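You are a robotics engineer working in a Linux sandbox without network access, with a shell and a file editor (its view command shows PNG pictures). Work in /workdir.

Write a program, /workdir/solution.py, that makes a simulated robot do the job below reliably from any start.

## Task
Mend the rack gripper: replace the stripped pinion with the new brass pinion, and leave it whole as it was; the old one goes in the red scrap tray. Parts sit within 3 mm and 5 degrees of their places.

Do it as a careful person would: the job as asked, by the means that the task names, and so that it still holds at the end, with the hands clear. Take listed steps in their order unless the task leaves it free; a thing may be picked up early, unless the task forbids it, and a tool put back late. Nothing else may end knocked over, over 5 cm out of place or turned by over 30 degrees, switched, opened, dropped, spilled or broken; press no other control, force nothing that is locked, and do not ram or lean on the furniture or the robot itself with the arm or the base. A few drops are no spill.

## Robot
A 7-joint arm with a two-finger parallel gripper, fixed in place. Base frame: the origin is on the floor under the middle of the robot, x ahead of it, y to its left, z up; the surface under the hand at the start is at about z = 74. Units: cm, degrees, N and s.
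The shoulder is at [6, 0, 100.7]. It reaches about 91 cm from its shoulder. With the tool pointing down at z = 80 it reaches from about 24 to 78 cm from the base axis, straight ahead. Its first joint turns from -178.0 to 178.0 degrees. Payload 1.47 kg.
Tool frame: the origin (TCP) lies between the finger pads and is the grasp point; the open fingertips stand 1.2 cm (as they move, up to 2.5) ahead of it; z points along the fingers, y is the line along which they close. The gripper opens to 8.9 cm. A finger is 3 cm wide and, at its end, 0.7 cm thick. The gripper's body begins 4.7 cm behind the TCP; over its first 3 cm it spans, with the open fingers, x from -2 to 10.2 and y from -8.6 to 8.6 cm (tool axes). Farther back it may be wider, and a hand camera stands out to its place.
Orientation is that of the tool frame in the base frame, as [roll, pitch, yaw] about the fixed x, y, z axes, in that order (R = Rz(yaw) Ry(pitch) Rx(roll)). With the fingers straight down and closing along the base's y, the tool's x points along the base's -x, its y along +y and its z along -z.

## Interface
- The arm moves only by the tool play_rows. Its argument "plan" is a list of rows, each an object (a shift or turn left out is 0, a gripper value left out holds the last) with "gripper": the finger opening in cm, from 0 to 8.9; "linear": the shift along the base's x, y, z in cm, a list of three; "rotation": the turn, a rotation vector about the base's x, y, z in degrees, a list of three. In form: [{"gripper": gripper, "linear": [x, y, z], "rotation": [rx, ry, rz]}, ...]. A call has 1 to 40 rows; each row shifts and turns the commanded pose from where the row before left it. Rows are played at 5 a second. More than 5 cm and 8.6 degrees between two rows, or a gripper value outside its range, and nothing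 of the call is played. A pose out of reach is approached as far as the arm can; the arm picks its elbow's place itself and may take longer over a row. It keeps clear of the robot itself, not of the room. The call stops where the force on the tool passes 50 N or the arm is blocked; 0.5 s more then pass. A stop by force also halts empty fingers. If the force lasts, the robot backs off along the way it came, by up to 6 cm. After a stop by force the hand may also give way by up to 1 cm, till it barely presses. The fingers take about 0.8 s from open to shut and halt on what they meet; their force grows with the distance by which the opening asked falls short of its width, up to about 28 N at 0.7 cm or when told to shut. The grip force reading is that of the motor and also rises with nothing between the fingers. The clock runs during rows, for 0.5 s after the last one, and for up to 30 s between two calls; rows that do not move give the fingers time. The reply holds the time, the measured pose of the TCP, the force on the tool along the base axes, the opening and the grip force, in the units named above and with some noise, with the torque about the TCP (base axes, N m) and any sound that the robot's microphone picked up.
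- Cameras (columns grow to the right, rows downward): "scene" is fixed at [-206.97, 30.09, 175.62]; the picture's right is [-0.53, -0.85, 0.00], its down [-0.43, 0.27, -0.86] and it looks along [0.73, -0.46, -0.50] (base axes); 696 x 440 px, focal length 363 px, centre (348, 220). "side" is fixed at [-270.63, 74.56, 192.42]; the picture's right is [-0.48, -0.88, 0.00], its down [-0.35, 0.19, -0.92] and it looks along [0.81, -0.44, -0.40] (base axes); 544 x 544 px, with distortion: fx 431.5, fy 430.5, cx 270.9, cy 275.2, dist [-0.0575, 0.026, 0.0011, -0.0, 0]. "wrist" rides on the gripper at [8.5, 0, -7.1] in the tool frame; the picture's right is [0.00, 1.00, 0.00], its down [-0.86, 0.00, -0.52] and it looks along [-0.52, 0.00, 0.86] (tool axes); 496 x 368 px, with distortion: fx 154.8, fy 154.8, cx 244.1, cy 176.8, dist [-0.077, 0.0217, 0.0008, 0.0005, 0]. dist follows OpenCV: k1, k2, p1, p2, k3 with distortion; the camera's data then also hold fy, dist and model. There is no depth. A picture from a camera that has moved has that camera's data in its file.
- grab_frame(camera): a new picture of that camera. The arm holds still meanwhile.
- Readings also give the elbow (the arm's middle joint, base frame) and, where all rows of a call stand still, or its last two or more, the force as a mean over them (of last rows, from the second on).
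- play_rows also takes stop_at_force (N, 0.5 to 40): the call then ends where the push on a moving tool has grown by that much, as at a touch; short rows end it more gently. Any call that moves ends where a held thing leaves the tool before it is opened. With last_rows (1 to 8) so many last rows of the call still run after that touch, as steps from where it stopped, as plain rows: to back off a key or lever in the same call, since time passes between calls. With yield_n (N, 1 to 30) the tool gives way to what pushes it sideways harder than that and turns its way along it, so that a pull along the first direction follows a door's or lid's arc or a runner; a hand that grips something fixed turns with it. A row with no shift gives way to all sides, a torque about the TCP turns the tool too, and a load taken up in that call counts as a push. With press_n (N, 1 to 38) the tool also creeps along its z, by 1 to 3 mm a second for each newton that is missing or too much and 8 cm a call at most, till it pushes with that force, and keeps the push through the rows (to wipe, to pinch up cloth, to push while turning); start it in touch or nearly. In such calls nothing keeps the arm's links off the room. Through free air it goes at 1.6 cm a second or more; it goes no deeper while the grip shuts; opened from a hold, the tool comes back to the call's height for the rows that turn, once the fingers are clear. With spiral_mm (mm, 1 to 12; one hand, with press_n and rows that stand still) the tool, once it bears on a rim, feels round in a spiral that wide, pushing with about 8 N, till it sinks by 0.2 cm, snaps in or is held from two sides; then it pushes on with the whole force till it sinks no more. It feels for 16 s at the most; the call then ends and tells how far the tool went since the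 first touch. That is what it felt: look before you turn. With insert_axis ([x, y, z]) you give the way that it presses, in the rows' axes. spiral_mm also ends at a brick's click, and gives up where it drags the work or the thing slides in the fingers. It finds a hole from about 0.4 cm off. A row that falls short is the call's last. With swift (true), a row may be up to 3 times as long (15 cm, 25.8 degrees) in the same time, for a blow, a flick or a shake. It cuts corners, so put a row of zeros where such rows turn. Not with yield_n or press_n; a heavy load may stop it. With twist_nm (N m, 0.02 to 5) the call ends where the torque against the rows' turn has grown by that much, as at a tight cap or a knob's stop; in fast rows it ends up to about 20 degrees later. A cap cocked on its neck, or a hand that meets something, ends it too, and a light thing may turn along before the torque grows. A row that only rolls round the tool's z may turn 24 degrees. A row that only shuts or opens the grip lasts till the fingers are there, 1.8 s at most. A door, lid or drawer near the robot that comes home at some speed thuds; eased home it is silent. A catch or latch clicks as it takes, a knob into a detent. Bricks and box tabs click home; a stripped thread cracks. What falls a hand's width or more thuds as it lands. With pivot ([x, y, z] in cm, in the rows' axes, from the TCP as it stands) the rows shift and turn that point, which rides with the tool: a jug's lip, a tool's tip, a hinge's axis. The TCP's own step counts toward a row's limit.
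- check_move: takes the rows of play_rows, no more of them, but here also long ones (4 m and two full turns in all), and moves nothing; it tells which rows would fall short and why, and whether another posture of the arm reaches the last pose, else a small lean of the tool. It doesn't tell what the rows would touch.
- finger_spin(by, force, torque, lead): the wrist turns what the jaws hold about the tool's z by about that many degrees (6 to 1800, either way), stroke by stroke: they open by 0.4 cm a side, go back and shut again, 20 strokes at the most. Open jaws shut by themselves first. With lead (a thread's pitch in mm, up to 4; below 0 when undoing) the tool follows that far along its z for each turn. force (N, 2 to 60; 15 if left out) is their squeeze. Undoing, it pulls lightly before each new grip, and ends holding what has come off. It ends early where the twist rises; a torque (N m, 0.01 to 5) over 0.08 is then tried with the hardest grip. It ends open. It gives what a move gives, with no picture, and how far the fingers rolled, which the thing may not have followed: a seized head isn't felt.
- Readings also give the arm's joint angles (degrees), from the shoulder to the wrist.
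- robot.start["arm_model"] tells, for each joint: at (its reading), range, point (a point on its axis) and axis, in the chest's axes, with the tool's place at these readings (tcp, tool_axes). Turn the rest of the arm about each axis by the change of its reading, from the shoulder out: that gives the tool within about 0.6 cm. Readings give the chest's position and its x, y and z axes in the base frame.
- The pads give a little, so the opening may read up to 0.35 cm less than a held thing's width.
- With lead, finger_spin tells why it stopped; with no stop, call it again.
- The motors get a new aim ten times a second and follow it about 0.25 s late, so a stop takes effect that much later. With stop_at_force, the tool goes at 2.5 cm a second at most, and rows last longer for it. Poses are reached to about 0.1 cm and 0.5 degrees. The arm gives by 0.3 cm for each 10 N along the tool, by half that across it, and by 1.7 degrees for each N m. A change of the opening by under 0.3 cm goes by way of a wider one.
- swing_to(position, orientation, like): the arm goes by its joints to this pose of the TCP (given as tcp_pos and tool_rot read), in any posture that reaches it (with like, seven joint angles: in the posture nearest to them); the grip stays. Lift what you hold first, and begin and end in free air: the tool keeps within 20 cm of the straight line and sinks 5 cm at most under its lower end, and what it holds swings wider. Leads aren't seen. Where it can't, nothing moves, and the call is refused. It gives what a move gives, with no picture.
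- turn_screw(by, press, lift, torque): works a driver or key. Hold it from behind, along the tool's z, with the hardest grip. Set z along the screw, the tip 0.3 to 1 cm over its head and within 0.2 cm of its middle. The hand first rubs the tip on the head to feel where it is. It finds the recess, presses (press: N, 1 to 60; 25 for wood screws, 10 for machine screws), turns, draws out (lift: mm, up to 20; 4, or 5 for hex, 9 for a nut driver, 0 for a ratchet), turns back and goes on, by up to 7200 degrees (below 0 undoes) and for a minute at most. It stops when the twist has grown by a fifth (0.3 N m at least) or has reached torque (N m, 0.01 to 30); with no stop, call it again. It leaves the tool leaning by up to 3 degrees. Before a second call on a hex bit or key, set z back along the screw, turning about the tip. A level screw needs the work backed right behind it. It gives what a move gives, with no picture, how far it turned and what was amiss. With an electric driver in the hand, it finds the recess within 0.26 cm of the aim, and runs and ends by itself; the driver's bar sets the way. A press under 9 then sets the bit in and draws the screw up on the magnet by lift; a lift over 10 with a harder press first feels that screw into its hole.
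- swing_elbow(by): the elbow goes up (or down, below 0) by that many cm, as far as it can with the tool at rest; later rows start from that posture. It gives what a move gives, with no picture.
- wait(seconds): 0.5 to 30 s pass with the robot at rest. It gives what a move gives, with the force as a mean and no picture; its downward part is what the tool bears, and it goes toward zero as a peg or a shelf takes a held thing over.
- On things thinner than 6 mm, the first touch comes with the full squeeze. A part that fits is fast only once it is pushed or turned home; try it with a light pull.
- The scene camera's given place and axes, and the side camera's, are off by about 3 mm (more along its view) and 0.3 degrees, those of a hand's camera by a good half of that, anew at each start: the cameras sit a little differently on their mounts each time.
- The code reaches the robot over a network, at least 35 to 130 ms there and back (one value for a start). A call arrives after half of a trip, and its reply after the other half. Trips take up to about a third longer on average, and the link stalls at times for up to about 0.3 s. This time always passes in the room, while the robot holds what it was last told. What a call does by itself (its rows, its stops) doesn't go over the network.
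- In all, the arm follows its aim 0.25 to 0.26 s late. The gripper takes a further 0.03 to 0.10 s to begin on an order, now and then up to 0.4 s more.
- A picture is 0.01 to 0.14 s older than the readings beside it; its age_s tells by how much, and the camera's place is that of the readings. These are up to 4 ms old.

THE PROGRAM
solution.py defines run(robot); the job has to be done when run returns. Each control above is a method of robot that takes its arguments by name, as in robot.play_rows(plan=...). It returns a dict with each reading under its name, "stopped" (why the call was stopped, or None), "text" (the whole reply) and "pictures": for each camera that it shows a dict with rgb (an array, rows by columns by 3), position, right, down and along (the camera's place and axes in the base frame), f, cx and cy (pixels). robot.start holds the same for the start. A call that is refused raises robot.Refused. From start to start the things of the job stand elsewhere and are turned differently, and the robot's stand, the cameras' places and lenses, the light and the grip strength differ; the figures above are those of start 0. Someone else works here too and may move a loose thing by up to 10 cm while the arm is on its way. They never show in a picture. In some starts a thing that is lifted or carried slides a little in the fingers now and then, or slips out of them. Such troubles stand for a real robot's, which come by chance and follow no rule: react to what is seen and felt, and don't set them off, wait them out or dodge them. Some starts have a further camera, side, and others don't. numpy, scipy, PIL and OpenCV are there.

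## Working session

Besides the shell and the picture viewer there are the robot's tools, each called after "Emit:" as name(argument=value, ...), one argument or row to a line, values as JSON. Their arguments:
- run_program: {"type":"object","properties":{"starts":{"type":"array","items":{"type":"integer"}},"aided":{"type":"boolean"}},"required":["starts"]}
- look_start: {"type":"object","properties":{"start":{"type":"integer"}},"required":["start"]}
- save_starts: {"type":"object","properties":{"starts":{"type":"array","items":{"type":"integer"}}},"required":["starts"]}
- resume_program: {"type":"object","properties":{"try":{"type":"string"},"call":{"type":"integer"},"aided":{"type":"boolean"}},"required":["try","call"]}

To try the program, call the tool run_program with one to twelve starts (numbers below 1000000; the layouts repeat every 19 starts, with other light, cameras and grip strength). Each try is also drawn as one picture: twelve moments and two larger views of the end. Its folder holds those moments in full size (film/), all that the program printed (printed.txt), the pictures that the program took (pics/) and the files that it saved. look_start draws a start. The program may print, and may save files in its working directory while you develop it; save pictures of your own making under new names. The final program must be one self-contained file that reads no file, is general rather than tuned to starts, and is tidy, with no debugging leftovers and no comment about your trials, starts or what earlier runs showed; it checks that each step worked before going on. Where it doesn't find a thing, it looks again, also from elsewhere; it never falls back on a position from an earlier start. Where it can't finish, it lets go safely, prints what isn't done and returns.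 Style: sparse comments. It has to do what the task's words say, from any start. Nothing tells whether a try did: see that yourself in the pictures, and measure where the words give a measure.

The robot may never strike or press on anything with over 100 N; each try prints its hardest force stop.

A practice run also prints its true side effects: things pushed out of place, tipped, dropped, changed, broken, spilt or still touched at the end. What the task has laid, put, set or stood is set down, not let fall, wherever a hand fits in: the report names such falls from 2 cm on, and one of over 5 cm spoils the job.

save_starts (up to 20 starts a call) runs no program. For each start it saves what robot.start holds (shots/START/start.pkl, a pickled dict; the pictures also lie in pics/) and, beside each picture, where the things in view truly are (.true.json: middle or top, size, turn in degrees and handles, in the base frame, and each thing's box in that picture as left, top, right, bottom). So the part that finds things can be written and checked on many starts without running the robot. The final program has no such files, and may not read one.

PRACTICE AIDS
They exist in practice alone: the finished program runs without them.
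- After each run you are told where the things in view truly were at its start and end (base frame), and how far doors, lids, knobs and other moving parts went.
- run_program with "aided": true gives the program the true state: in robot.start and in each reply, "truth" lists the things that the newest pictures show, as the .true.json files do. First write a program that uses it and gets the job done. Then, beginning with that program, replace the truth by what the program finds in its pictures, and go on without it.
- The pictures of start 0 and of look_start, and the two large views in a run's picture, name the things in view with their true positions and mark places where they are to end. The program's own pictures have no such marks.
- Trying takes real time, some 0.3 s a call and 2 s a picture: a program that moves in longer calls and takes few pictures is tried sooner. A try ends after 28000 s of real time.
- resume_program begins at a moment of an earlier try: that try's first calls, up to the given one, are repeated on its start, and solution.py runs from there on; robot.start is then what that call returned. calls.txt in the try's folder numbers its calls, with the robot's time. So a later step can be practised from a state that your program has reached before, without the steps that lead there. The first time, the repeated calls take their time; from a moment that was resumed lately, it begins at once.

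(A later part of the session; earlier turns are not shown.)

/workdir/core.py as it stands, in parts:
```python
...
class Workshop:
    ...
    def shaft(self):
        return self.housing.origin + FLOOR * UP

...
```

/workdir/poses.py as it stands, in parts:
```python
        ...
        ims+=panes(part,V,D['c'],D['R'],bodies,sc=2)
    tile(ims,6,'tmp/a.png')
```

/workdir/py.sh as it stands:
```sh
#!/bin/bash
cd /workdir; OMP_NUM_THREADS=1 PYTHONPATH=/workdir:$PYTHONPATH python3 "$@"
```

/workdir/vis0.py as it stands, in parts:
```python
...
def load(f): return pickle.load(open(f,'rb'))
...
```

Emit:
run_program(
  starts=[100,101,102,103,104,105,106,107,108,109],
  aided=false,
)

```text
start 100: the program ran to its end; ended at 142 s after 99 calls; force stops 0; side effects: none; picture: runs/031_start100/film.png
truly, at the start (base frame, cm): brass pinion middle [36.6, 41.9, 75.0], turned -154.0 degrees; gear cover middle [26.7, 49.4, 80.3], turned -45.0 degrees; red scrap tray top [10.5, 60.0, 74.4], turned -45.0 degrees; grey gripper jaw middle [22.6, 52.5, 80.4], slid to 0.0 (shut 0.0, open 2.0); black gripper jaw middle [30.9, 46.2, 80.4], slid to 0.0 (shut 0.0, open 2.0); red scrap tray middle [10.5, 60.0, 75.4], turned -45.0 degrees; gripper leaflet middle [36.1, 74.0, 87.3], turned -38.0 degrees
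truly, at the end (base frame, cm): brass pinion middle [26.7, 49.4, 79.6], turned -44.0 degrees; gear cover middle [26.7, 49.4, 80.3], turned -45.0 degrees; stripped pinion middle [10.2, 60.0, 75.4], turned -30.0 degrees; red scrap tray top [10.5, 60.0, 74.4], turned -45.0 degrees; black gripper jaw middle [30.9, 46.2, 80.4], slid to 0.0 (shut 0.0, open 2.0); grey gripper jaw middle [22.6, 52.5, 80.4], slid to 0.0 (shut 0.0, open 2.0); gripper leaflet middle [36.1, 74.0, 87.3], turned -38.0 degrees; red scrap tray middle [10.5, 60.0, 75.4], turned -45.0 degrees
truly, parts that move: grey gripper jaw slides from 0 (shut) to 20 (open) mm: 0 at the start, 0 to 0 on the way, 0 at the end; black gripper jaw slides from 0 (shut) to 20 (open) mm: 0 at the start, 0 to 0 on the way, 0 at the end
Done: the brass pinion is fitted, the cover is back on and the stripped pinion is in the tray.

start 101: the program ran to its end; ended at 141 s after 94 calls; force stops 0; side effects: none; picture: runs/031_start101/film.png
truly, at the start (base frame, cm): brass pinion middle [32.5, 40.1, 75.0], turned 14.0 degrees; gear cover middle [26.7, 49.4, 80.3], turned -45.0 degrees; red scrap tray top [10.5, 60.0, 74.4], turned -45.0 degrees; grey gripper jaw middle [22.6, 52.5, 80.4], slid to 0.0 (shut 0.0, open 2.0); black gripper jaw middle [30.9, 46.2, 80.4], slid to 0.0 (shut 0.0, open 2.0); red scrap tray middle [10.5, 60.0, 75.4], turned -45.0 degrees
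truly, at the end (base frame, cm): brass pinion middle [26.7, 49.3, 79.6], turned -164.0 degrees; gear cover middle [26.7, 49.4, 80.3], turned -45.0 degrees; stripped pinion middle [10.5, 60.0, 75.4], turned -30.0 degrees; red scrap tray top [10.5, 60.0, 74.4], turned -45.0 degrees; black gripper jaw middle [30.9, 46.2, 80.4], slid to 0.0 (shut 0.0, open 2.0); grey gripper jaw middle [22.6, 52.5, 80.4], slid to 0.0 (shut 0.0, open 2.0); gripper leaflet middle [36.5, 65.1, 87.3], turned -40.0 degrees; red scrap tray middle [10.5, 60.0, 75.4], turned -45.0 degrees
truly, parts that move: grey gripper jaw slides from 0 (shut) to 20 (open) mm: 0 at the start, 0 to 0 on the way, 0 at the end; black gripper jaw slides from 0 (shut) to 20 (open) mm: 0 at the start, 0 to 0 on the way, 0 at the end
Done: the brass pinion is fitted, the cover is back on and the stripped pinion is in the tray.

start 102: the program ran to its end; ended at 142 s after 97 calls; force stops 0; side effects: none; picture: runs/031_start102/film.png
truly, at the start (base frame, cm): brass pinion middle [19.8, 50.7, 75.0], turned -88.0 degrees; gear cover middle [30.3, 60.0, 80.3], turned -45.0 degrees; red scrap tray top [14.0, 70.6, 74.4], turned -45.0 degrees; red lead middle [55.6, 18.9, 74.3]; red plug middle [61.2, 28.1, 74.6], turned -45.0 degrees; black gripper jaw middle [34.4, 56.8, 80.4], slid to 0.0 (shut 0.0, open 2.0); red plug middle [64.9, 24.5, 74.6], turned -45.0 degrees
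truly, at the end (base frame, cm): gear cover middle [30.3, 60.0, 80.3], turned -45.0 degrees; stripped pinion middle [14.9, 68.3, 75.4], turned -75.0 degrees; red scrap tray top [14.0, 70.6, 74.4], turned -45.0 degrees; black gripper jaw middle [34.4, 56.8, 80.4], slid to 0.0 (shut 0.0, open 2.0); grey gripper jaw middle [26.1, 63.1, 80.4], slid to 0.0 (shut 0.0, open 2.0); red scrap tray middle [14.0, 70.6, 75.4], turned -45.0 degrees; gripper leaflet middle [41.2, 83.6, 87.3], turned -30.0 degrees
truly, parts that move: black gripper jaw slides from 0 (shut) to 20 (open) mm: 0 at the start, 0 to 0 on the way, 0 at the end; grey gripper jaw slides from 0 (shut) to 20 (open) mm: 0 at the start, 0 to 0 on the way, 0 at the end
Done: the brass pinion is fitted, the cover is back on and the stripped pinion is in the tray.

start 103: the program ran to its end; ended at 149 s after 104 calls; force stops 0; side effects: none; picture: runs/031_start103/film.png
truly, at the start (base frame, cm): brass pinion middle [51.6, 28.9, 75.0], turned -41.0 degrees; gear cover middle [40.9, 49.4, 80.3], turned -45.0 degrees; red scrap tray top [24.6, 60.0, 74.4], turned -45.0 degrees; grey gripper jaw middle [36.7, 52.5, 80.4], slid to 0.0 (shut 0.0, open 2.0); red scrap tray middle [24.6, 60.0, 75.4], turned -45.0 degrees; black gripper jaw middle [45.0, 46.2, 80.4], slid to 0.0 (shut 0.0, open 2.0)
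truly, at the end (base frame, cm): gear cover middle [40.9, 49.4, 80.3], turned -45.0 degrees; stripped pinion middle [24.7, 60.3, 75.4], turned -30.0 degrees; red scrap tray top [24.6, 60.0, 74.4], turned -45.0 degrees; black gripper jaw middle [45.0, 46.2, 80.4], slid to 0.0 (shut 0.0, open 2.0); grey gripper jaw middle [36.7, 52.5, 80.4], slid to 0.0 (shut 0.0, open 2.0); red scrap tray middle [24.6, 60.0, 75.4], turned -45.0 degrees; gripper leaflet middle [57.3, 72.3, 87.3], turned -49.0 degrees
truly, parts that move: grey gripper jaw slides from 0 (shut) to 20 (open) mm: 0 at the start, 0 to 0 on the way, 0 at the end; black gripper jaw slides from 0 (shut) to 20 (open) mm: 0 at the start, 0 to 0 on the way, 0 at the end
Trying to put the cover back: the cover has been moved.
Done: the brass pinion is fitted, the cover is back on and the stripped pinion is in the tray.

start 104: the program ran to its end; ended at 154 s after 105 calls; force stops 0; side effects: none; picture: runs/031_start104/film.png
truly, at the start (base frame, cm): brass pinion middle [48.7, 47.0, 75.0], turned -54.0 degrees; gear cover middle [37.3, 52.9, 80.3], turned -45.0 degrees; red scrap tray top [21.1, 63.5, 74.4], turned -45.0 degrees; red lead middle [62.7, 11.8, 74.3]
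truly, at the end (base frame, cm): gear cover middle [37.3, 52.9, 80.3], turned -45.0 degrees; stripped pinion middle [21.1, 63.7, 75.4], turned -30.0 degrees; red scrap tray top [21.1, 63.5, 74.4], turned -45.0 degrees; black gripper jaw middle [41.5, 49.7, 80.4], slid to 0.03 (shut 0.0, open 2.0); grey gripper jaw middle [33.2, 56.1, 80.4], slid to 0.0 (shut 0.0, open 2.0); gripper leaflet middle [51.2, 67.9, 87.3], turned -43.0 degrees; red scrap tray middle [21.1, 63.5, 75.4], turned -45.0 degrees
truly, parts that move: black gripper jaw slides from 0 (shut) to 20 (open) mm: 0 at the start, 0 to 0.3 on the way, 0.3 at the end; grey gripper jaw slides from 0 (shut) to 20 (open) mm: 0 at the start, 0 to 0 on the way, 0 at the end
Done: the brass pinion is fitted, the cover is back on and the stripped pinion is in the tray.

start 105: the program ran to its end; ended at 156 s after 107 calls; force stops 0; side effects: none; picture: runs/031_start105/film.png
truly, at the start (base frame, cm): brass pinion middle [21.1, 36.9, 75.0], turned -58.0 degrees; gear cover middle [30.3, 52.9, 80.3], turned -45.0 degrees; red scrap tray top [14.0, 63.5, 74.4], turned -45.0 degrees; grey gripper jaw middle [26.1, 56.1, 80.4], slid to 0.0 (shut 0.0, open 2.0); red scrap tray middle [14.0, 63.5, 75.4], turned -45.0 degrees; black gripper jaw middle [34.4, 49.7, 80.4], slid to 0.0 (shut 0.0, open 2.0)
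truly, at the end (base frame, cm): gear cover middle [30.3, 52.9, 80.3], turned -45.0 degrees; stripped pinion middle [13.8, 63.9, 75.4], turned -30.0 degrees; red scrap tray top [14.0, 63.5, 74.4], turned -45.0 degrees; black gripper jaw middle [34.4, 49.7, 80.4], slid to 0.01 (shut 0.0, open 2.0); grey gripper jaw middle [26.1, 56.1, 80.4], slid to -0.0 (shut 0.0, open 2.0); red scrap tray middle [14.0, 63.5, 75.4], turned -45.0 degrees; gripper leaflet middle [50.8, 75.2, 87.3], turned -52.0 degrees
truly, parts that move: grey gripper jaw slides from 0 (shut) to 20 (open) mm: 0 at the start, 0 to 0 on the way, -0 at the end; black gripper jaw slides from 0 (shut) to 20 (open) mm: 0 at the start, 0 to 0.1 on the way, 0.1 at the end
Trying to fit the brass pinion: the brass pinion has been moved.
Done: the brass pinion is fitted, the cover is back on and the stripped pinion is in the tray.

start 106: the program ran to its end; ended at 149 s after 111 calls; force stops 0; side effects: none; picture: runs/031_start106/film.png
truly, at the start (base frame, cm): brass pinion middle [32.1, 45.5, 75.0], turned -170.0 degrees; gear cover middle [40.9, 49.4, 80.3], turned -45.0 degrees; red scrap tray top [24.6, 60.0, 74.4], turned -45.0 degrees; grey gripper jaw middle [36.7, 52.5, 80.4], slid to 0.0 (shut 0.0, open 2.0); red scrap tray middle [24.6, 60.0, 75.4], turned -45.0 degrees; black gripper jaw middle [45.0, 46.2, 80.4], slid to 0.0 (shut 0.0, open 2.0)
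truly, at the end (base frame, cm): gear cover middle [40.9, 49.4, 80.3], turned -45.0 degrees; stripped pinion middle [24.8, 60.2, 75.4], turned -30.0 degrees; red scrap tray top [24.6, 60.0, 74.4], turned -45.0 degrees; black gripper jaw middle [45.0, 46.2, 80.4], slid to 0.0 (shut 0.0, open 2.0); grey gripper jaw middle [36.7, 52.5, 80.4], slid to 0.0 (shut 0.0, open 2.0); gripper leaflet middle [51.7, 70.4, 87.3], turned -59.0 degrees; red scrap tray middle [24.6, 60.0, 75.4], turned -45.0 degrees
truly, parts that move: grey gripper jaw slides from 0 (shut) to 20 (open) mm: 0 at the start, 0 to 0 on the way, 0 at the end; black gripper jaw slides from 0 (shut) to 20 (open) mm: 0 at the start, 0 to 0 on the way, 0 at the end
Done: the brass pinion is fitted, the cover is back on and the stripped pinion is in the tray.

start 107: the program ran to its end; ended at 139 s after 92 calls; force stops 0; side effects: none; picture: runs/031_start107/film.png
truly, at the start (base frame, cm): brass pinion middle [25.6, 49.9, 75.0], turned -175.0 degrees; gear cover middle [26.7, 63.5, 80.3], turned -45.0 degrees; red scrap tray top [10.5, 74.1, 74.4], turned -45.0 degrees; grey gripper jaw middle [22.6, 66.7, 80.4], slid to 0.0 (shut 0.0, open 2.0); red scrap tray middle [10.5, 74.1, 75.4], turned -45.0 degrees; black gripper jaw middle [30.9, 60.3, 80.4], slid to 0.0 (shut 0.0, open 2.0)
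truly, at the end (base frame, cm): gear cover middle [26.7, 63.5, 80.3], turned -45.0 degrees; stripped pinion middle [10.1, 74.1, 75.4], turned -46.0 degrees; red scrap tray top [10.5, 74.1, 74.4], turned -45.0 degrees; black gripper jaw middle [30.9, 60.3, 80.4], slid to 0.0 (shut 0.0, open 2.0); grey gripper jaw middle [22.6, 66.7, 80.4], slid to 0.0 (shut 0.0, open 2.0); red scrap tray middle [10.5, 74.1, 75.4], turned -45.0 degrees; gripper leaflet middle [39.0, 91.4, 87.3], turned -38.0 degrees
truly, parts that move: grey gripper jaw slides from 0 (shut) to 20 (open) mm: 0 at the start, 0 to 0 on the way, 0 at the end; black gripper jaw slides from 0 (shut) to 20 (open) mm: 0 at the start, 0 to 0 on the way, 0 at the end
Done: the brass pinion is fitted, the cover is back on and the stripped pinion is in the tray.

start 108: the program ran to its end; ended at 146 s after 92 calls; force stops 0; side effects: none; picture: runs/031_start108/film.png
truly, at the start (base frame, cm): brass pinion middle [35.7, 43.4, 75.0], turned -84.0 degrees; gear cover middle [19.7, 56.4, 80.3], turned -45.0 degrees; red scrap tray top [14.7, 44.5, 74.4], turned -29.0 degrees; red scrap tray middle [14.7, 44.5, 75.4], turned -29.0 degrees; grey gripper jaw middle [15.5, 59.6, 80.4], slid to 0.0 (shut 0.0, open 2.0); black gripper jaw middle [23.8, 53.3, 80.4], slid to 0.0 (shut 0.0, open 2.0)
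truly, at the end (base frame, cm): gear cover middle [19.7, 56.4, 80.3], turned -45.0 degrees; stripped pinion middle [14.6, 44.6, 75.4], turned -45.0 degrees; red scrap tray top [14.7, 44.5, 74.4], turned -29.0 degrees; black gripper jaw middle [23.8, 53.3, 80.4], slid to 0.0 (shut 0.0, open 2.0); grey gripper jaw middle [15.5, 59.6, 80.4], slid to 0.0 (shut 0.0, open 2.0); gripper leaflet middle [30.9, 75.8, 87.3], turned -37.0 degrees; red scrap tray middle [14.7, 44.5, 75.4], turned -29.0 degrees
truly, parts that move: grey gripper jaw slides from 0 (shut) to 20 (open) mm: 0 at the start, 0 to 0 on the way, 0 at the end; black gripper jaw slides from 0 (shut) to 20 (open) mm: 0 at the start, 0 to 0 on the way, 0 at the end
Done: the brass pinion is fitted, the cover is back on and the stripped pinion is in the tray.

start 109: the program ran to its end; ended at 138 s after 96 calls; force stops 0; side effects: none; picture: runs/031_start109/film.png
truly, at the start (base frame, cm): brass pinion middle [37.3, 32.8, 75.0], turned -22.0 degrees; gear cover middle [23.2, 52.9, 80.3], turned -45.0 degrees; stripped pinion middle [23.2, 52.9, 79.6], turned -45.0 degrees; red scrap tray top [6.9, 63.5, 74.4], turned -45.0 degrees; red plug middle [54.2, 21.1, 74.6], turned -45.0 degrees; red lead middle [48.5, 11.8, 74.3]; red plug middle [57.8, 17.4, 74.6], turned -45.0 degrees; white plug middle [61.2, 14.0, 74.6], turned -45.0 degrees; black gripper jaw middle [27.3, 49.7, 80.4], slid to 0.0 (shut 0.0, open 2.0)
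truly, at the end (base frame, cm): brass pinion middle [23.2, 52.9, 79.6], turned 14.0 degrees; gear cover middle [23.2, 52.9, 80.3], turned -45.0 degrees; stripped pinion middle [6.6, 63.7, 75.4], turned -30.0 degrees; red scrap tray top [6.9, 63.5, 74.4], turned -45.0 degrees; black gripper jaw middle [27.3, 49.7, 80.4], slid to 0.0 (shut 0.0, open 2.0); grey gripper jaw middle [19.0, 56.1, 80.4], slid to 0.0 (shut 0.0, open 2.0); gripper leaflet middle [32.0, 70.8, 87.3], turned -50.0 degrees; red scrap tray middle [6.9, 63.5, 75.4], turned -45.0 degrees
truly, parts that move: black gripper jaw slides from 0 (shut) to 20 (open) mm: 0 at the start, 0 to 0 on the way, 0 at the end; grey gripper jaw slides from 0 (shut) to 20 (open) mm: 0 at the start, 0 to 0 on the way, 0 at the end
Done: the brass pinion is fitted, the cover is back on and the stripped pinion is in the tray.
```

View /workdir/runs/031_start104/film.png

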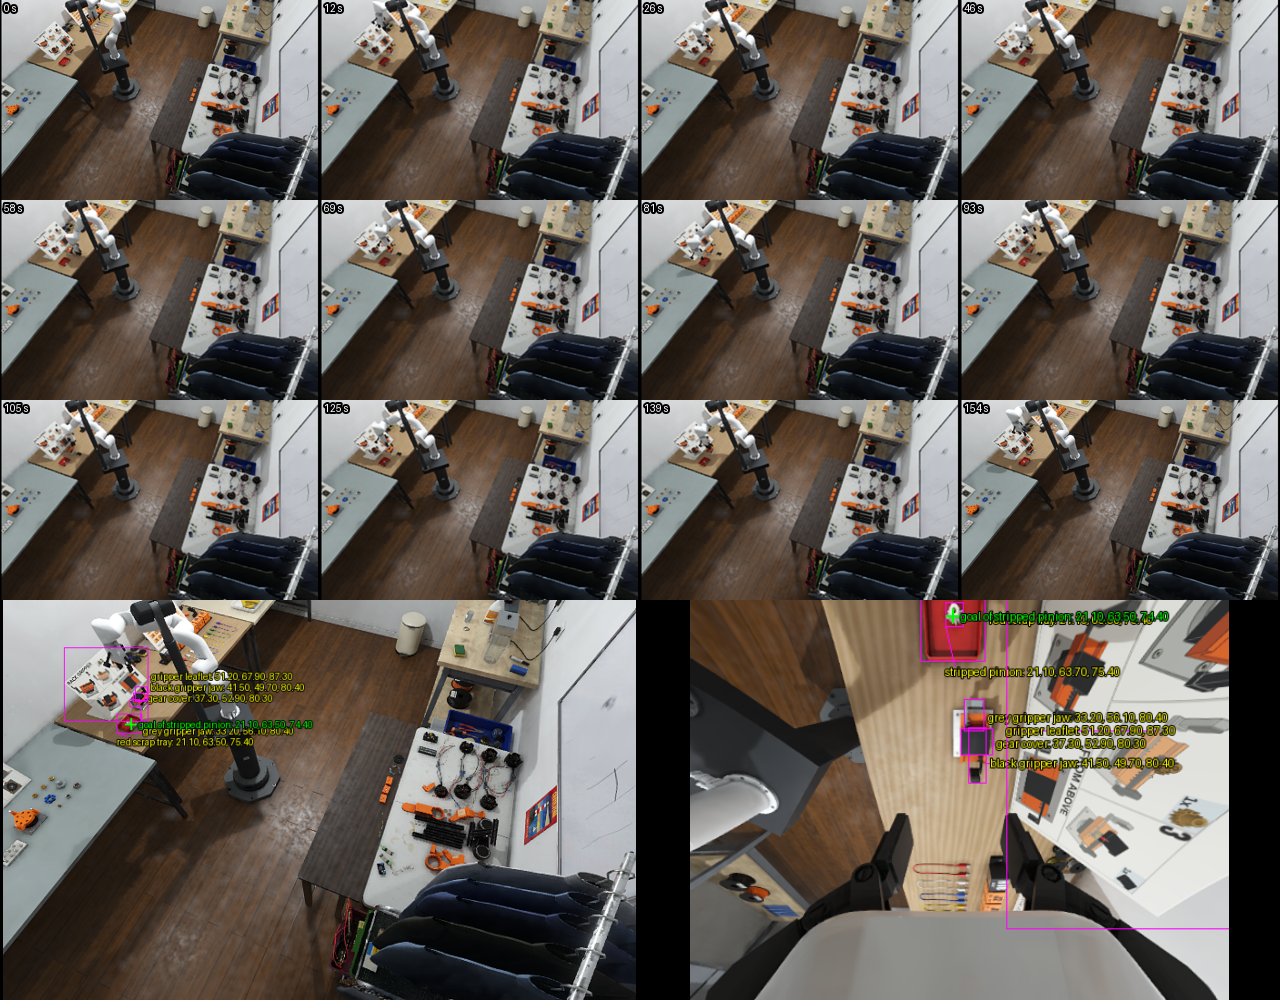

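```bash
cd /workdir && ls runs/031_start104 runs/031_start104/pics runs/031_start104/film | head -90
```

```text
runs/031_start104:
calls.txt
film
film.png
pics
printed.txt
solution.py

runs/031_start104/film:
00_0s.png
01_12s.png
02_26s.png
03_46s.png
04_58s.png
05_69s.png
06_81s.png
07_93s.png
08_105s.png
09_125s.png
10_139s.png
11_154s.png

runs/031_start104/pics:
000_scene.json
000_scene.png
000_side.json
000_side.png
000_wrist.json
000_wrist.png
002_wrist.json
002_wrist.png
005_wrist.json
005_wrist.png
007_wrist.json
007_wrist.png
010_wrist.json
010_wrist.png
012_wrist.json
012_wrist.png
015_wrist.json
015_wrist.png
018_wrist.json
018_wrist.png
020_wrist.json
020_wrist.png
022_wrist.json
022_wrist.png
025_wrist.json
025_wrist.png
027_wrist.json
027_wrist.png
039_wrist.json
039_wrist.png
064_wrist.json
064_wrist.png
070_wrist.json
070_wrist.png
074_wrist.json
074_wrist.png
077_wrist.json
077_wrist.png
091_wrist.json
091_wrist.png
102_wrist.json
102_wrist.png
104_wrist.json
104_wrist.png
107_wrist.json
107_wrist.png
115_wrist.json
115_wrist.png
126_wrist.json
126_wrist.png
```

```bash
cd /workdir && sed -n 84,127p runs/031_start104/calls.txt | cut -c1-170; cat runs/031_start104/pics/102_wrist.json | head -c 900
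```

```text
84 126.7 s grab_frame
85 129.1 s play_rows
86 130.0 s play_rows
87 130.1 s grab_frame
88 132.0 s play_rows
89 132.8 s play_rows
90 134.6 s play_rows
91 136.1 s play_rows
92 137.9 s play_rows
93 138.9 s play_rows
94 139.0 s grab_frame
95 140.0 s play_rows
96 140.8 s play_rows
97 141.6 s play_rows
98 142.4 s play_rows
99 143.2 s play_rows
100 148.1 s play_rows
101 149.5 s play_rows
102 151.1 s play_rows
103 151.2 s grab_frame
104 152.2 s play_rows
105 153.8 s play_rows
{"position": [35.14, 61.34, 94.13], "right": [0.9638, 0.2667, 0.0035], "down": [0.2268, -0.8266, 0.5151], "along": [0.1403, -0.4957, -0.8571], "f": 154.8, "cx": 244.1, "cy": 176.8, "fy": 154.8, "dist": [-0.077, 0.0217, 0.0008, 0.0005, 0], "model": "radial", "age_s": 0.037}
```

```bash
cd /workdir && cat > chk.py <<'EOF'
"""chk.py batch : crops round the shaft of the last close picture before the cover is fetched, and of the last picture"""
import sys, glob, json, re, numpy as np, cv2
from PIL import Image
def proj(m, p):
    d = np.array(p) - m['position']; x, y, z = (d @ m[k] for k in ('right', 'down', 'along')); x, y = x / z, y / z
    r = x * x + y * y; s = 1 + r * (m['dist'][0] + r * m['dist'][1])
    return m['cx'] + m['f'] * x * s, m['cy'] + m['fy'] * y * s, z
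tiles = []
for arg in sys.argv[1:]:
    run, xy = arg.split(':'); shaft = [*map(float, xy.split(',')), 79.6]
    files = sorted(glob.glob(f'runs/{run}/pics/*_wrist.png'))
    near = []
    for f in files:
        m = json.load(open(f[:-3] + 'json')); u, v, z = proj(m, shaft)
        if np.hypot(*(np.array(m['position'][:2]) - shaft[:2])) < 9.5 and 180 < u < 310 and 150 < v < 280 and z < 19 and z > 0: near.append((f, u, v, z))
    col = []
    for f, u, v, z in (near[-3], near[-1]):
        im = np.array(Image.open(f).convert('RGB')); h = 5.0 * 154.8 / z
        M = np.array([[125 / h, 0, 125 - u * 125 / h], [0, 125 / h, 125 - v * 125 / h]])
        t = cv2.warpAffine(im, M, (250, 250), flags=cv2.INTER_CUBIC)
        cv2.putText(t, run[-3:] + ' ' + f.split('/')[-1][:3], (4, 16), 0, 0.5, (0, 255, 0), 1); col.append(t)
    tiles.append(np.vstack(col))
while len(tiles) % 5: tiles.append(tiles[0] * 0)
Image.fromarray(np.vstack([np.hstack(tiles[i:i + 5]) for i in range(0, len(tiles), 5)])).save('tmp/a.png')
EOF
./py.sh chk.py 031_start100:26.7,49.4 031_start101:26.7,49.4 031_start102:30.3,60 031_start103:40.9,49.4 031_start104:37.3,52.9 031_start105:30.3,52.9 031_start106:40.9,49.4 031_start107:26.7,63.5 031_start108:19.7,56.4 031_start109:23.2,52.9
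```

```text
(no output)
```

View /workdir/tmp/a.png

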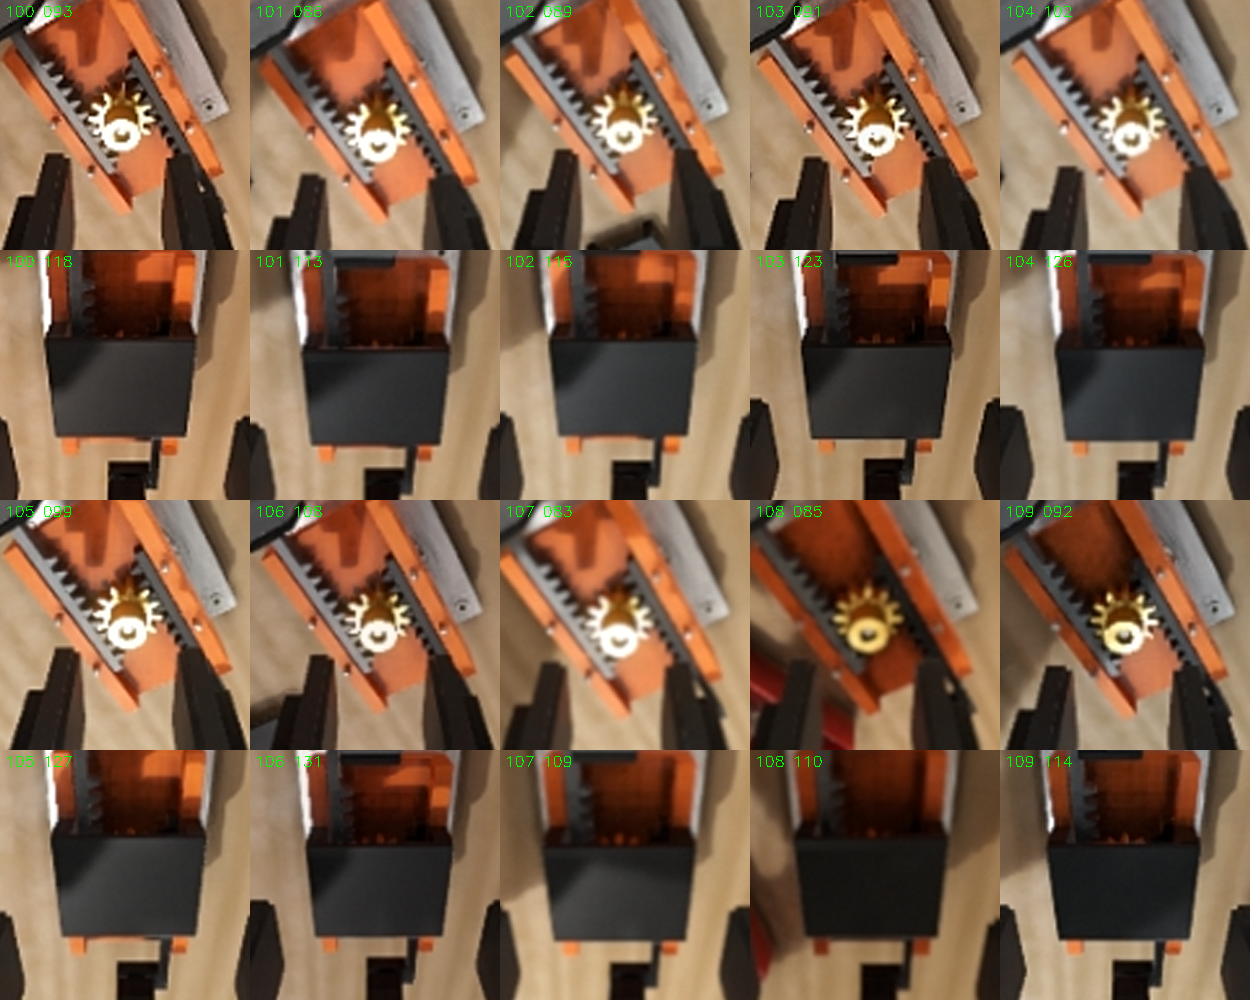

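Emit:
run_program(
  starts=[110,111,112,113,114,115,116,117,118,119,120,121],
  aided=false,
)

```text
start 110: the program ran to its end; ended at 255 s after 146 calls; force stops 0; side effects: none; picture: runs/032_start110/film.png
truly, at the start (base frame, cm): brass pinion middle [54.5, 6.5, 75.0], turned 10.0 degrees; gear cover middle [48.8, 11.0, 80.3], turned -90.0 degrees; stripped pinion middle [48.8, 11.0, 79.6], turned -90.0 degrees; red scrap tray top [44.8, 30.0, 74.4], turned -90.0 degrees; red plug middle [48.2, -33.4, 74.6], turned -90.0 degrees; red plug middle [48.2, -38.6, 74.6], turned -90.0 degrees; red lead middle [37.7, -36.0, 74.3]; white plug middle [48.2, -43.4, 74.6], turned -90.0 degrees; black gripper jaw middle [49.5, 5.8, 80.4], slid to 0.0 (shut 0.0, open 2.0); black wire reel middle [80.8, -25.0, 75.2], turned 127.0 degrees; red wire reel middle [80.8, -17.5, 75.2], turned 90.0 degrees; grey gripper jaw middle [48.1, 16.2, 80.4], slid to 0.0 (shut 0.0, open 2.0); yellow wire reel middle [80.8, -32.5, 75.2], turned 164.0 degrees
truly, at the end (base frame, cm): gear cover middle [48.8, 11.0, 80.3], turned -90.0 degrees; stripped pinion middle [44.8, 30.2, 75.4], turned -60.0 degrees; red scrap tray top [44.8, 30.0, 74.4], turned -90.0 degrees; grey gripper jaw middle [48.1, 16.2, 80.4], slid to -0.0 (shut 0.0, open 2.0); black gripper jaw middle [49.5, 5.8, 80.4], slid to -0.0 (shut 0.0, open 2.0); gripper leaflet middle [68.7, 19.4, 87.3], turned -91.0 degrees; red scrap tray middle [44.8, 30.0, 75.4], turned -90.0 degrees
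truly, parts that move: black gripper jaw slides from 0 (shut) to 20 (open) mm: 0 at the start, 0 to 0 on the way, -0 at the end; grey gripper jaw slides from 0 (shut) to 20 (open) mm: 0 at the start, 0 to 0 on the way, -0 at the end
Trying to fit the brass pinion: the brass pinion does not stand free where it was.
Done: the brass pinion is fitted, the cover is back on and the stripped pinion is in the tray.

start 111: the program ran to its end; ended at 191 s after 125 calls; force stops 0; side effects: none; picture: runs/032_start111/film.png
truly, at the start (base frame, cm): brass pinion middle [16.2, 45.7, 75.0], turned -93.0 degrees; gear cover middle [33.8, 49.4, 80.3], turned -45.0 degrees; red scrap tray top [17.5, 60.0, 74.4], turned -45.0 degrees; red scrap tray middle [17.5, 60.0, 75.4], turned -45.0 degrees
truly, at the end (base frame, cm): gear cover middle [33.8, 49.4, 80.3], turned -45.0 degrees; stripped pinion middle [17.4, 59.8, 75.4], turned -30.0 degrees; red scrap tray top [17.5, 60.0, 74.4], turned -45.0 degrees; black gripper jaw middle [38.0, 46.2, 80.4], slid to 0.0 (shut 0.0, open 2.0); grey gripper jaw middle [29.6, 52.5, 80.4], slid to -0.0 (shut 0.0, open 2.0); gripper leaflet middle [53.2, 67.0, 87.3], turned -45.0 degrees; red scrap tray middle [17.5, 60.0, 75.4], turned -45.0 degrees
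truly, parts that move: grey gripper jaw slides from 0 (shut) to 20 (open) mm: 0 at the start, 0 to 0 on the way, -0 at the end; black gripper jaw slides from 0 (shut) to 20 (open) mm: 0 at the start, 0 to 0 on the way, 0 at the end
Trying to put the cover back: the cover slipped out of the fingers.
Done: the brass pinion is fitted, the cover is back on and the stripped pinion is in the tray.

start 112: the program ran to its end; ended at 224 s after 144 calls; force stops 0; side effects: none; picture: runs/032_start112/film.png
truly, at the start (base frame, cm): brass pinion middle [50.9, 47.8, 75.0], turned 82.0 degrees; gear cover middle [37.3, 45.8, 80.3], turned -45.0 degrees; red scrap tray top [31.3, 36.1, 74.4], turned 165.0 degrees; black gripper jaw middle [41.5, 42.6, 80.4], slid to 0.0 (shut 0.0, open 2.0); red scrap tray middle [31.3, 36.1, 75.4], turned 165.0 degrees
truly, at the end (base frame, cm): gear cover middle [37.3, 45.8, 80.3], turned -45.0 degrees; stripped pinion middle [31.4, 36.1, 75.4], turned -45.0 degrees; red scrap tray top [31.3, 36.1, 74.4], turned 165.0 degrees; grey gripper jaw middle [33.2, 49.0, 80.4], slid to 0.0 (shut 0.0, open 2.0); black gripper jaw middle [41.5, 42.6, 80.4], slid to 0.0 (shut 0.0, open 2.0); red scrap tray middle [31.3, 36.1, 75.4], turned 165.0 degrees; gripper leaflet middle [56.0, 65.9, 87.3], turned -44.0 degrees
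truly, parts that move: black gripper jaw slides from 0 (shut) to 20 (open) mm: 0 at the start, 0 to 0 on the way, 0 at the end; grey gripper jaw slides from 0 (shut) to 20 (open) mm: 0 at the start, 0 to 0 on the way, 0 at the end
Trying to fit the brass pinion: the brass pinion slipped out of the fingers.
Trying to put the cover back: the cover slipped out of the fingers.
Done: the brass pinion is fitted, the cover is back on and the stripped pinion is in the tray.

start 113: the program ran to its end; ended at 143 s after 92 calls; force stops 0; side effects: none; picture: runs/032_start113/film.png
truly, at the start (base frame, cm): brass pinion middle [8.5, 50.9, 75.0], turned 49.0 degrees; gear cover middle [23.2, 60.0, 80.3], turned -45.0 degrees; red scrap tray top [6.9, 70.6, 74.4], turned -45.0 degrees
truly, at the end (base frame, cm): gear cover middle [23.2, 60.0, 80.3], turned -45.0 degrees; stripped pinion middle [7.8, 68.3, 75.4], turned -87.0 degrees; red scrap tray top [6.9, 70.6, 74.4], turned -45.0 degrees; black gripper jaw middle [27.3, 56.8, 80.4], slid to 0.0 (shut 0.0, open 2.0); grey gripper jaw middle [19.0, 63.1, 80.4], slid to 0.0 (shut 0.0, open 2.0); red scrap tray middle [6.9, 70.6, 75.4], turned -45.0 degrees; gripper leaflet middle [37.4, 86.3, 87.3], turned -54.0 degrees
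truly, parts that move: grey gripper jaw slides from 0 (shut) to 20 (open) mm: 0 at the start, 0 to 0 on the way, 0 at the end; black gripper jaw slides from 0 (shut) to 20 (open) mm: 0 at the start, 0 to 0 on the way, 0 at the end
Done: the brass pinion is fitted, the cover is back on and the stripped pinion is in the tray.

start 114: the program ran to its end; ended at 160 s after 99 calls; force stops 0; side effects: none; picture: runs/032_start114/film.png
truly, at the start (base frame, cm): brass pinion middle [31.4, 53.2, 75.0], turned 78.0 degrees; gear cover middle [37.3, 45.8, 80.3], turned -45.0 degrees; red scrap tray top [21.1, 56.4, 74.4], turned -45.0 degrees; red lead middle [62.7, 4.7, 74.3]
truly, at the end (base frame, cm): gear cover middle [37.3, 45.8, 80.3], turned -45.0 degrees; stripped pinion middle [21.0, 56.8, 75.4], turned -30.0 degrees; red scrap tray top [21.1, 56.4, 74.4], turned -45.0 degrees; black gripper jaw middle [41.5, 42.6, 80.4], slid to 0.0 (shut 0.0, open 2.0); grey gripper jaw middle [33.2, 49.0, 80.4], slid to 0.0 (shut 0.0, open 2.0); gripper leaflet middle [50.3, 59.2, 87.3], turned -45.0 degrees; red scrap tray middle [21.1, 56.4, 75.4], turned -45.0 degrees
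truly, parts that move: black gripper jaw slides from 0 (shut) to 20 (open) mm: 0 at the start, 0 to 0 on the way, 0 at the end; grey gripper jaw slides from 0 (shut) to 20 (open) mm: 0 at the start, 0 to 0 on the way, 0 at the end
Done: the brass pinion is fitted, the cover is back on and the stripped pinion is in the tray.

start 115: the program ran to its end; ended at 154 s after 105 calls; force stops 0; side effects: none; picture: runs/032_start115/film.png
truly, at the start (base frame, cm): brass pinion middle [35.9, 40.1, 75.0], turned -104.0 degrees; gear cover middle [30.3, 52.9, 80.3], turned -45.0 degrees; stripped pinion middle [30.3, 52.9, 79.6], turned -45.0 degrees; red scrap tray top [14.0, 63.5, 74.4], turned -45.0 degrees; red lead middle [55.6, 11.8, 74.3]; red plug middle [61.2, 21.1, 74.6], turned -45.0 degrees; red plug middle [64.9, 17.4, 74.6], turned -45.0 degrees; white plug middle [68.3, 14.0, 74.6], turned -45.0 degrees
truly, at the end (base frame, cm): gear cover middle [30.3, 52.9, 80.3], turned -45.0 degrees; stripped pinion middle [14.0, 63.4, 75.4], turned -30.0 degrees; red scrap tray top [14.0, 63.5, 74.4], turned -45.0 degrees; black gripper jaw middle [34.4, 49.7, 80.4], slid to 0.0 (shut 0.0, open 2.0); grey gripper jaw middle [26.1, 56.1, 80.4], slid to 0.0 (shut 0.0, open 2.0); red scrap tray middle [14.0, 63.5, 75.4], turned -45.0 degrees; gripper leaflet middle [46.5, 79.0, 87.3], turned -56.0 degrees
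truly, parts that move: black gripper jaw slides from 0 (shut) to 20 (open) mm: 0 at the start, 0 to 0 on the way, 0 at the end; grey gripper jaw slides from 0 (shut) to 20 (open) mm: 0 at the start, 0 to 0 on the way, 0 at the end
Done: the brass pinion is fitted, the cover is back on and the stripped pinion is in the tray.

start 116: the program ran to its end; ended at 140 s after 99 calls; force stops 0; side effects: none; picture: runs/032_start116/film.png
truly, at the start (base frame, cm): brass pinion middle [19.8, 43.9, 75.0], turned 98.0 degrees; gear cover middle [30.3, 52.9, 80.3], turned -45.0 degrees; red scrap tray top [14.0, 63.5, 74.4], turned -45.0 degrees; grey gripper jaw middle [26.1, 56.1, 80.4], slid to 0.0 (shut 0.0, open 2.0); black gripper jaw middle [34.4, 49.7, 80.4], slid to 0.0 (shut 0.0, open 2.0); red scrap tray middle [14.0, 63.5, 75.4], turned -45.0 degrees
truly, at the end (base frame, cm): gear cover middle [30.3, 52.9, 80.3], turned -45.0 degrees; stripped pinion middle [13.6, 63.4, 75.4], turned -30.0 degrees; red scrap tray top [14.0, 63.5, 74.4], turned -45.0 degrees; black gripper jaw middle [34.4, 49.7, 80.4], slid to -0.0 (shut 0.0, open 2.0); grey gripper jaw middle [26.1, 56.1, 80.4], slid to -0.0 (shut 0.0, open 2.0); red scrap tray middle [14.0, 63.5, 75.4], turned -45.0 degrees; gripper leaflet middle [46.6, 76.4, 87.3], turned -30.0 degrees
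truly, parts that move: grey gripper jaw slides from 0 (shut) to 20 (open) mm: 0 at the start, 0 to 0 on the way, -0 at the end; black gripper jaw slides from 0 (shut) to 20 (open) mm: 0 at the start, 0 to 0 on the way, -0 at the end
Done: the brass pinion is fitted, the cover is back on and the stripped pinion is in the tray.

start 117: the program ran to its end; ended at 138 s after 97 calls; force stops 0; side effects: none; picture: runs/032_start117/film.png
truly, at the start (base frame, cm): gear cover middle [33.8, 49.4, 80.3], turned -45.0 degrees; red scrap tray top [17.5, 60.0, 74.4], turned -45.0 degrees; red scrap tray middle [17.5, 60.0, 75.4], turned -45.0 degrees
truly, at the end (base frame, cm): gear cover middle [33.8, 49.4, 80.3], turned -45.0 degrees; stripped pinion middle [17.6, 60.0, 75.4], turned -30.0 degrees; red scrap tray top [17.5, 60.0, 74.4], turned -45.0 degrees; black gripper jaw middle [38.0, 46.2, 80.4], slid to 0.0 (shut 0.0, open 2.0); grey gripper jaw middle [29.6, 52.5, 80.4], slid to 0.0 (shut 0.0, open 2.0); red scrap tray middle [17.5, 60.0, 75.4], turned -45.0 degrees; gripper leaflet middle [53.9, 69.5, 87.3], turned -53.0 degrees
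truly, parts that move: grey gripper jaw slides from 0 (shut) to 20 (open) mm: 0 at the start, 0 to 0 on the way, 0 at the end; black gripper jaw slides from 0 (shut) to 20 (open) mm: 0 at the start, 0 to 0 on the way, 0 at the end
Done: the brass pinion is fitted, the cover is back on and the stripped pinion is in the tray.

start 118: the program ran to its end; ended at 144 s after 99 calls; force stops 0; side effects: none; picture: runs/032_start118/film.png
truly, at the start (base frame, cm): brass pinion middle [34.2, 40.0, 75.0], turned -104.0 degrees; gear cover middle [40.9, 49.4, 80.3], turned -45.0 degrees; red scrap tray top [24.6, 60.0, 74.4], turned -45.0 degrees; grey gripper jaw middle [36.7, 52.5, 80.4], slid to 0.0 (shut 0.0, open 2.0); red scrap tray middle [24.6, 60.0, 75.4], turned -45.0 degrees; black gripper jaw middle [45.0, 46.2, 80.4], slid to 0.0 (shut 0.0, open 2.0)
truly, at the end (base frame, cm): gear cover middle [40.9, 49.4, 80.3], turned -45.0 degrees; stripped pinion middle [24.7, 60.1, 75.4], turned -30.0 degrees; red scrap tray top [24.6, 60.0, 74.4], turned -45.0 degrees; grey gripper jaw middle [36.7, 52.5, 80.4], slid to 0.0 (shut 0.0, open 2.0); black gripper jaw middle [45.0, 46.2, 80.4], slid to 0.0 (shut 0.0, open 2.0); gripper leaflet middle [53.9, 63.2, 87.3], turned -35.0 degrees; red scrap tray middle [24.6, 60.0, 75.4], turned -45.0 degrees
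truly, parts that move: grey gripper jaw slides from 0 (shut) to 20 (open) mm: 0 at the start, 0 to 0 on the way, 0 at the end; black gripper jaw slides from 0 (shut) to 20 (open) mm: 0 at the start, 0 to 0 on the way, 0 at the end
Done: the brass pinion is fitted, the cover is back on and the stripped pinion is in the tray.

start 119: the program ran to its end; ended at 173 s after 113 calls; force stops 0; side effects: none; picture: runs/032_start119/film.png
truly, at the start (base frame, cm): brass pinion middle [36.6, 41.9, 75.0], turned -154.0 degrees; gear cover middle [26.7, 49.4, 80.3], turned -45.0 degrees; red scrap tray top [10.5, 60.0, 74.4], turned -45.0 degrees; black gripper jaw middle [30.9, 46.2, 80.4], slid to 0.0 (shut 0.0, open 2.0); grey gripper jaw middle [22.6, 52.5, 80.4], slid to 0.0 (shut 0.0, open 2.0); red scrap tray middle [10.5, 60.0, 75.4], turned -45.0 degrees
truly, at the end (base frame, cm): gear cover middle [26.7, 49.4, 80.3], turned -45.0 degrees; stripped pinion middle [10.5, 60.2, 75.4], turned -30.0 degrees; red scrap tray top [10.5, 60.0, 74.4], turned -45.0 degrees; grey gripper jaw middle [22.6, 52.5, 80.4], slid to 0.0 (shut 0.0, open 2.0); black gripper jaw middle [30.9, 46.2, 80.4], slid to 0.0 (shut 0.0, open 2.0); gripper leaflet middle [36.1, 74.0, 87.3], turned -38.0 degrees; red scrap tray middle [10.5, 60.0, 75.4], turned -45.0 degrees
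truly, parts that move: black gripper jaw slides from 0 (shut) to 20 (open) mm: 0 at the start, 0 to 0 on the way, 0 at the end; grey gripper jaw slides from 0 (shut) to 20 (open) mm: 0 at the start, 0 to 0 on the way, 0 at the end
Trying to fit the brass pinion: the brass pinion slipped out of the fingers.
Done: the brass pinion is fitted, the cover is back on and the stripped pinion is in the tray.

start 120: the program ran to its end; ended at 150 s after 106 calls; force stops 0; side effects: none; picture: runs/032_start120/film.png
truly, at the start (base frame, cm): brass pinion middle [32.5, 40.1, 75.0], turned 14.0 degrees; gear cover middle [26.7, 49.4, 80.3], turned -45.0 degrees; red scrap tray top [10.5, 60.0, 74.4], turned -45.0 degrees; grey gripper jaw middle [22.6, 52.5, 80.4], slid to 0.0 (shut 0.0, open 2.0); red scrap tray middle [10.5, 60.0, 75.4], turned -45.0 degrees; black gripper jaw middle [30.9, 46.2, 80.4], slid to 0.0 (shut 0.0, open 2.0)
truly, at the end (base frame, cm): gear cover middle [26.7, 49.4, 80.3], turned -45.0 degrees; stripped pinion middle [10.4, 60.1, 75.4], turned -30.0 degrees; red scrap tray top [10.5, 60.0, 74.4], turned -45.0 degrees; black gripper jaw middle [30.9, 46.2, 80.4], slid to 0.0 (shut 0.0, open 2.0); grey gripper jaw middle [22.6, 52.5, 80.4], slid to 0.0 (shut 0.0, open 2.0); gripper leaflet middle [36.5, 65.1, 87.3], turned -40.0 degrees; red scrap tray middle [10.5, 60.0, 75.4], turned -45.0 degrees
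truly, parts that move: grey gripper jaw slides from 0 (shut) to 20 (open) mm: 0 at the start, 0 to 0 on the way, 0 at the end; black gripper jaw slides from 0 (shut) to 20 (open) mm: 0 at the start, 0 to 0 on the way, 0 at the end
Done: the brass pinion is fitted, the cover is back on and the stripped pinion is in the tray.

start 121: the program ran to its end; ended at 155 s after 102 calls; force stops 0; side effects: none; picture: runs/032_start121/film.png
truly, at the start (base frame, cm): brass pinion middle [19.8, 50.7, 75.0], turned -88.0 degrees; gear cover middle [30.3, 60.0, 80.3], turned -45.0 degrees; red scrap tray top [14.0, 70.6, 74.4], turned -45.0 degrees
truly, at the end (base frame, cm): gear cover middle [30.3, 60.0, 80.3], turned -45.0 degrees; stripped pinion middle [15.1, 68.2, 75.4], turned -75.0 degrees; red scrap tray top [14.0, 70.6, 74.4], turned -45.0 degrees; black gripper jaw middle [34.4, 56.8, 80.4], slid to 0.01 (shut 0.0, open 2.0); grey gripper jaw middle [26.1, 63.1, 80.4], slid to 0.01 (shut 0.0, open 2.0); red scrap tray middle [14.0, 70.6, 75.4], turned -45.0 degrees; gripper leaflet middle [41.2, 83.6, 87.3], turned -30.0 degrees
truly, parts that move: grey gripper jaw slides from 0 (shut) to 20 (open) mm: 0 at the start, 0 to 0.1 on the way, 0.1 at the end; black gripper jaw slides from 0 (shut) to 20 (open) mm: 0 at the start, 0 to 0.1 on the way, 0.1 at the end
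Done: the brass pinion is fitted, the cover is back on and the stripped pinion is in the tray.
```

```bash
cd /workdir && sed -i 's/while len(tiles) % 5/while len(tiles) % 6/; s/tiles\[i:i + 5\]) for i in range(0, len(tiles), 5)/tiles[i:i + 6]) for i in range(0, len(tiles), 6)/' chk.py && ./py.sh chk.py 032_start110:48.8,11 032_start111:33.8,49.4 032_start112:37.3,45.8 032_start113:23.2,60 032_start114:37.3,45.8 032_start115:30.3,52.9 032_start116:30.3,52.9 032_start117:33.8,49.4 032_start118:40.9,49.4 032_start119:26.7,49.4 032_start120:26.7,49.4 032_start121:30.3,60
```

```text
(no output)
```

View /workdir/tmp/a.png

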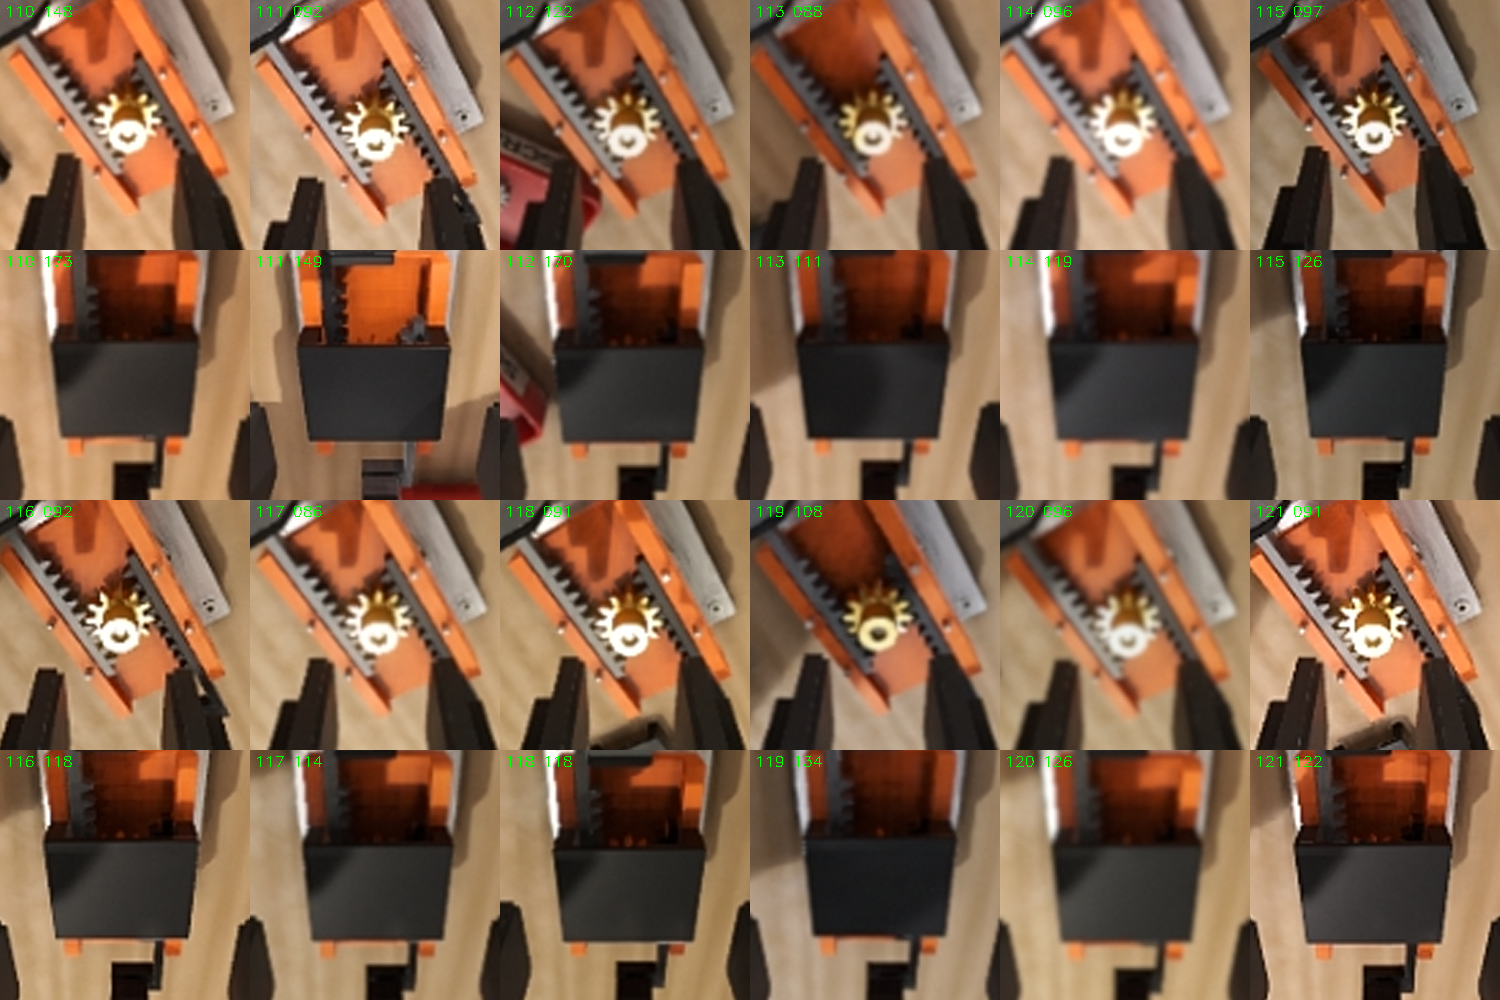

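```bash
cd /workdir && ls runs/032_start110/pics/*_wrist.png | xargs -n1 basename | tr '\n' ' '; python3 - <<'EOF'
import glob, numpy as np, cv2
from PIL import Image
fs=sorted(glob.glob('/workdir/runs/032_start110/pics/*_wrist.png'))
sel=[fs[4]]+fs[10:21]
ts=[]
for f in sel:
    im=np.array(Image.open(f).convert('RGB'))[:300,48:448].copy()
    cv2.putText(im,f.split('/')[-1][:3],(4,16),0,0.6,(0,255,0),2); ts.append(im)
Image.fromarray(np.vstack([np.hstack(ts[i:i+4]) for i in range(0,12,4)])).save('/workdir/tmp/a.png')
EOF
```

```text
000_wrist.png 005_wrist.png 007_wrist.png 010_wrist.png 012_wrist.png 015_wrist.png 017_wrist.png 020_wrist.png 022_wrist.png 024_wrist.png 027_wrist.png 029_wrist.png 041_wrist.png 066_wrist.png 073_wrist.png 076_wrist.png 079_wrist.png 083_wrist.png 085_wrist.png 106_wrist.png 109_wrist.png 111_wrist.png 124_wrist.png 128_wrist.png 140_wrist.png 148_wrist.png 151_wrist.png 154_wrist.png 163_wrist.png 173_wrist.png 
```

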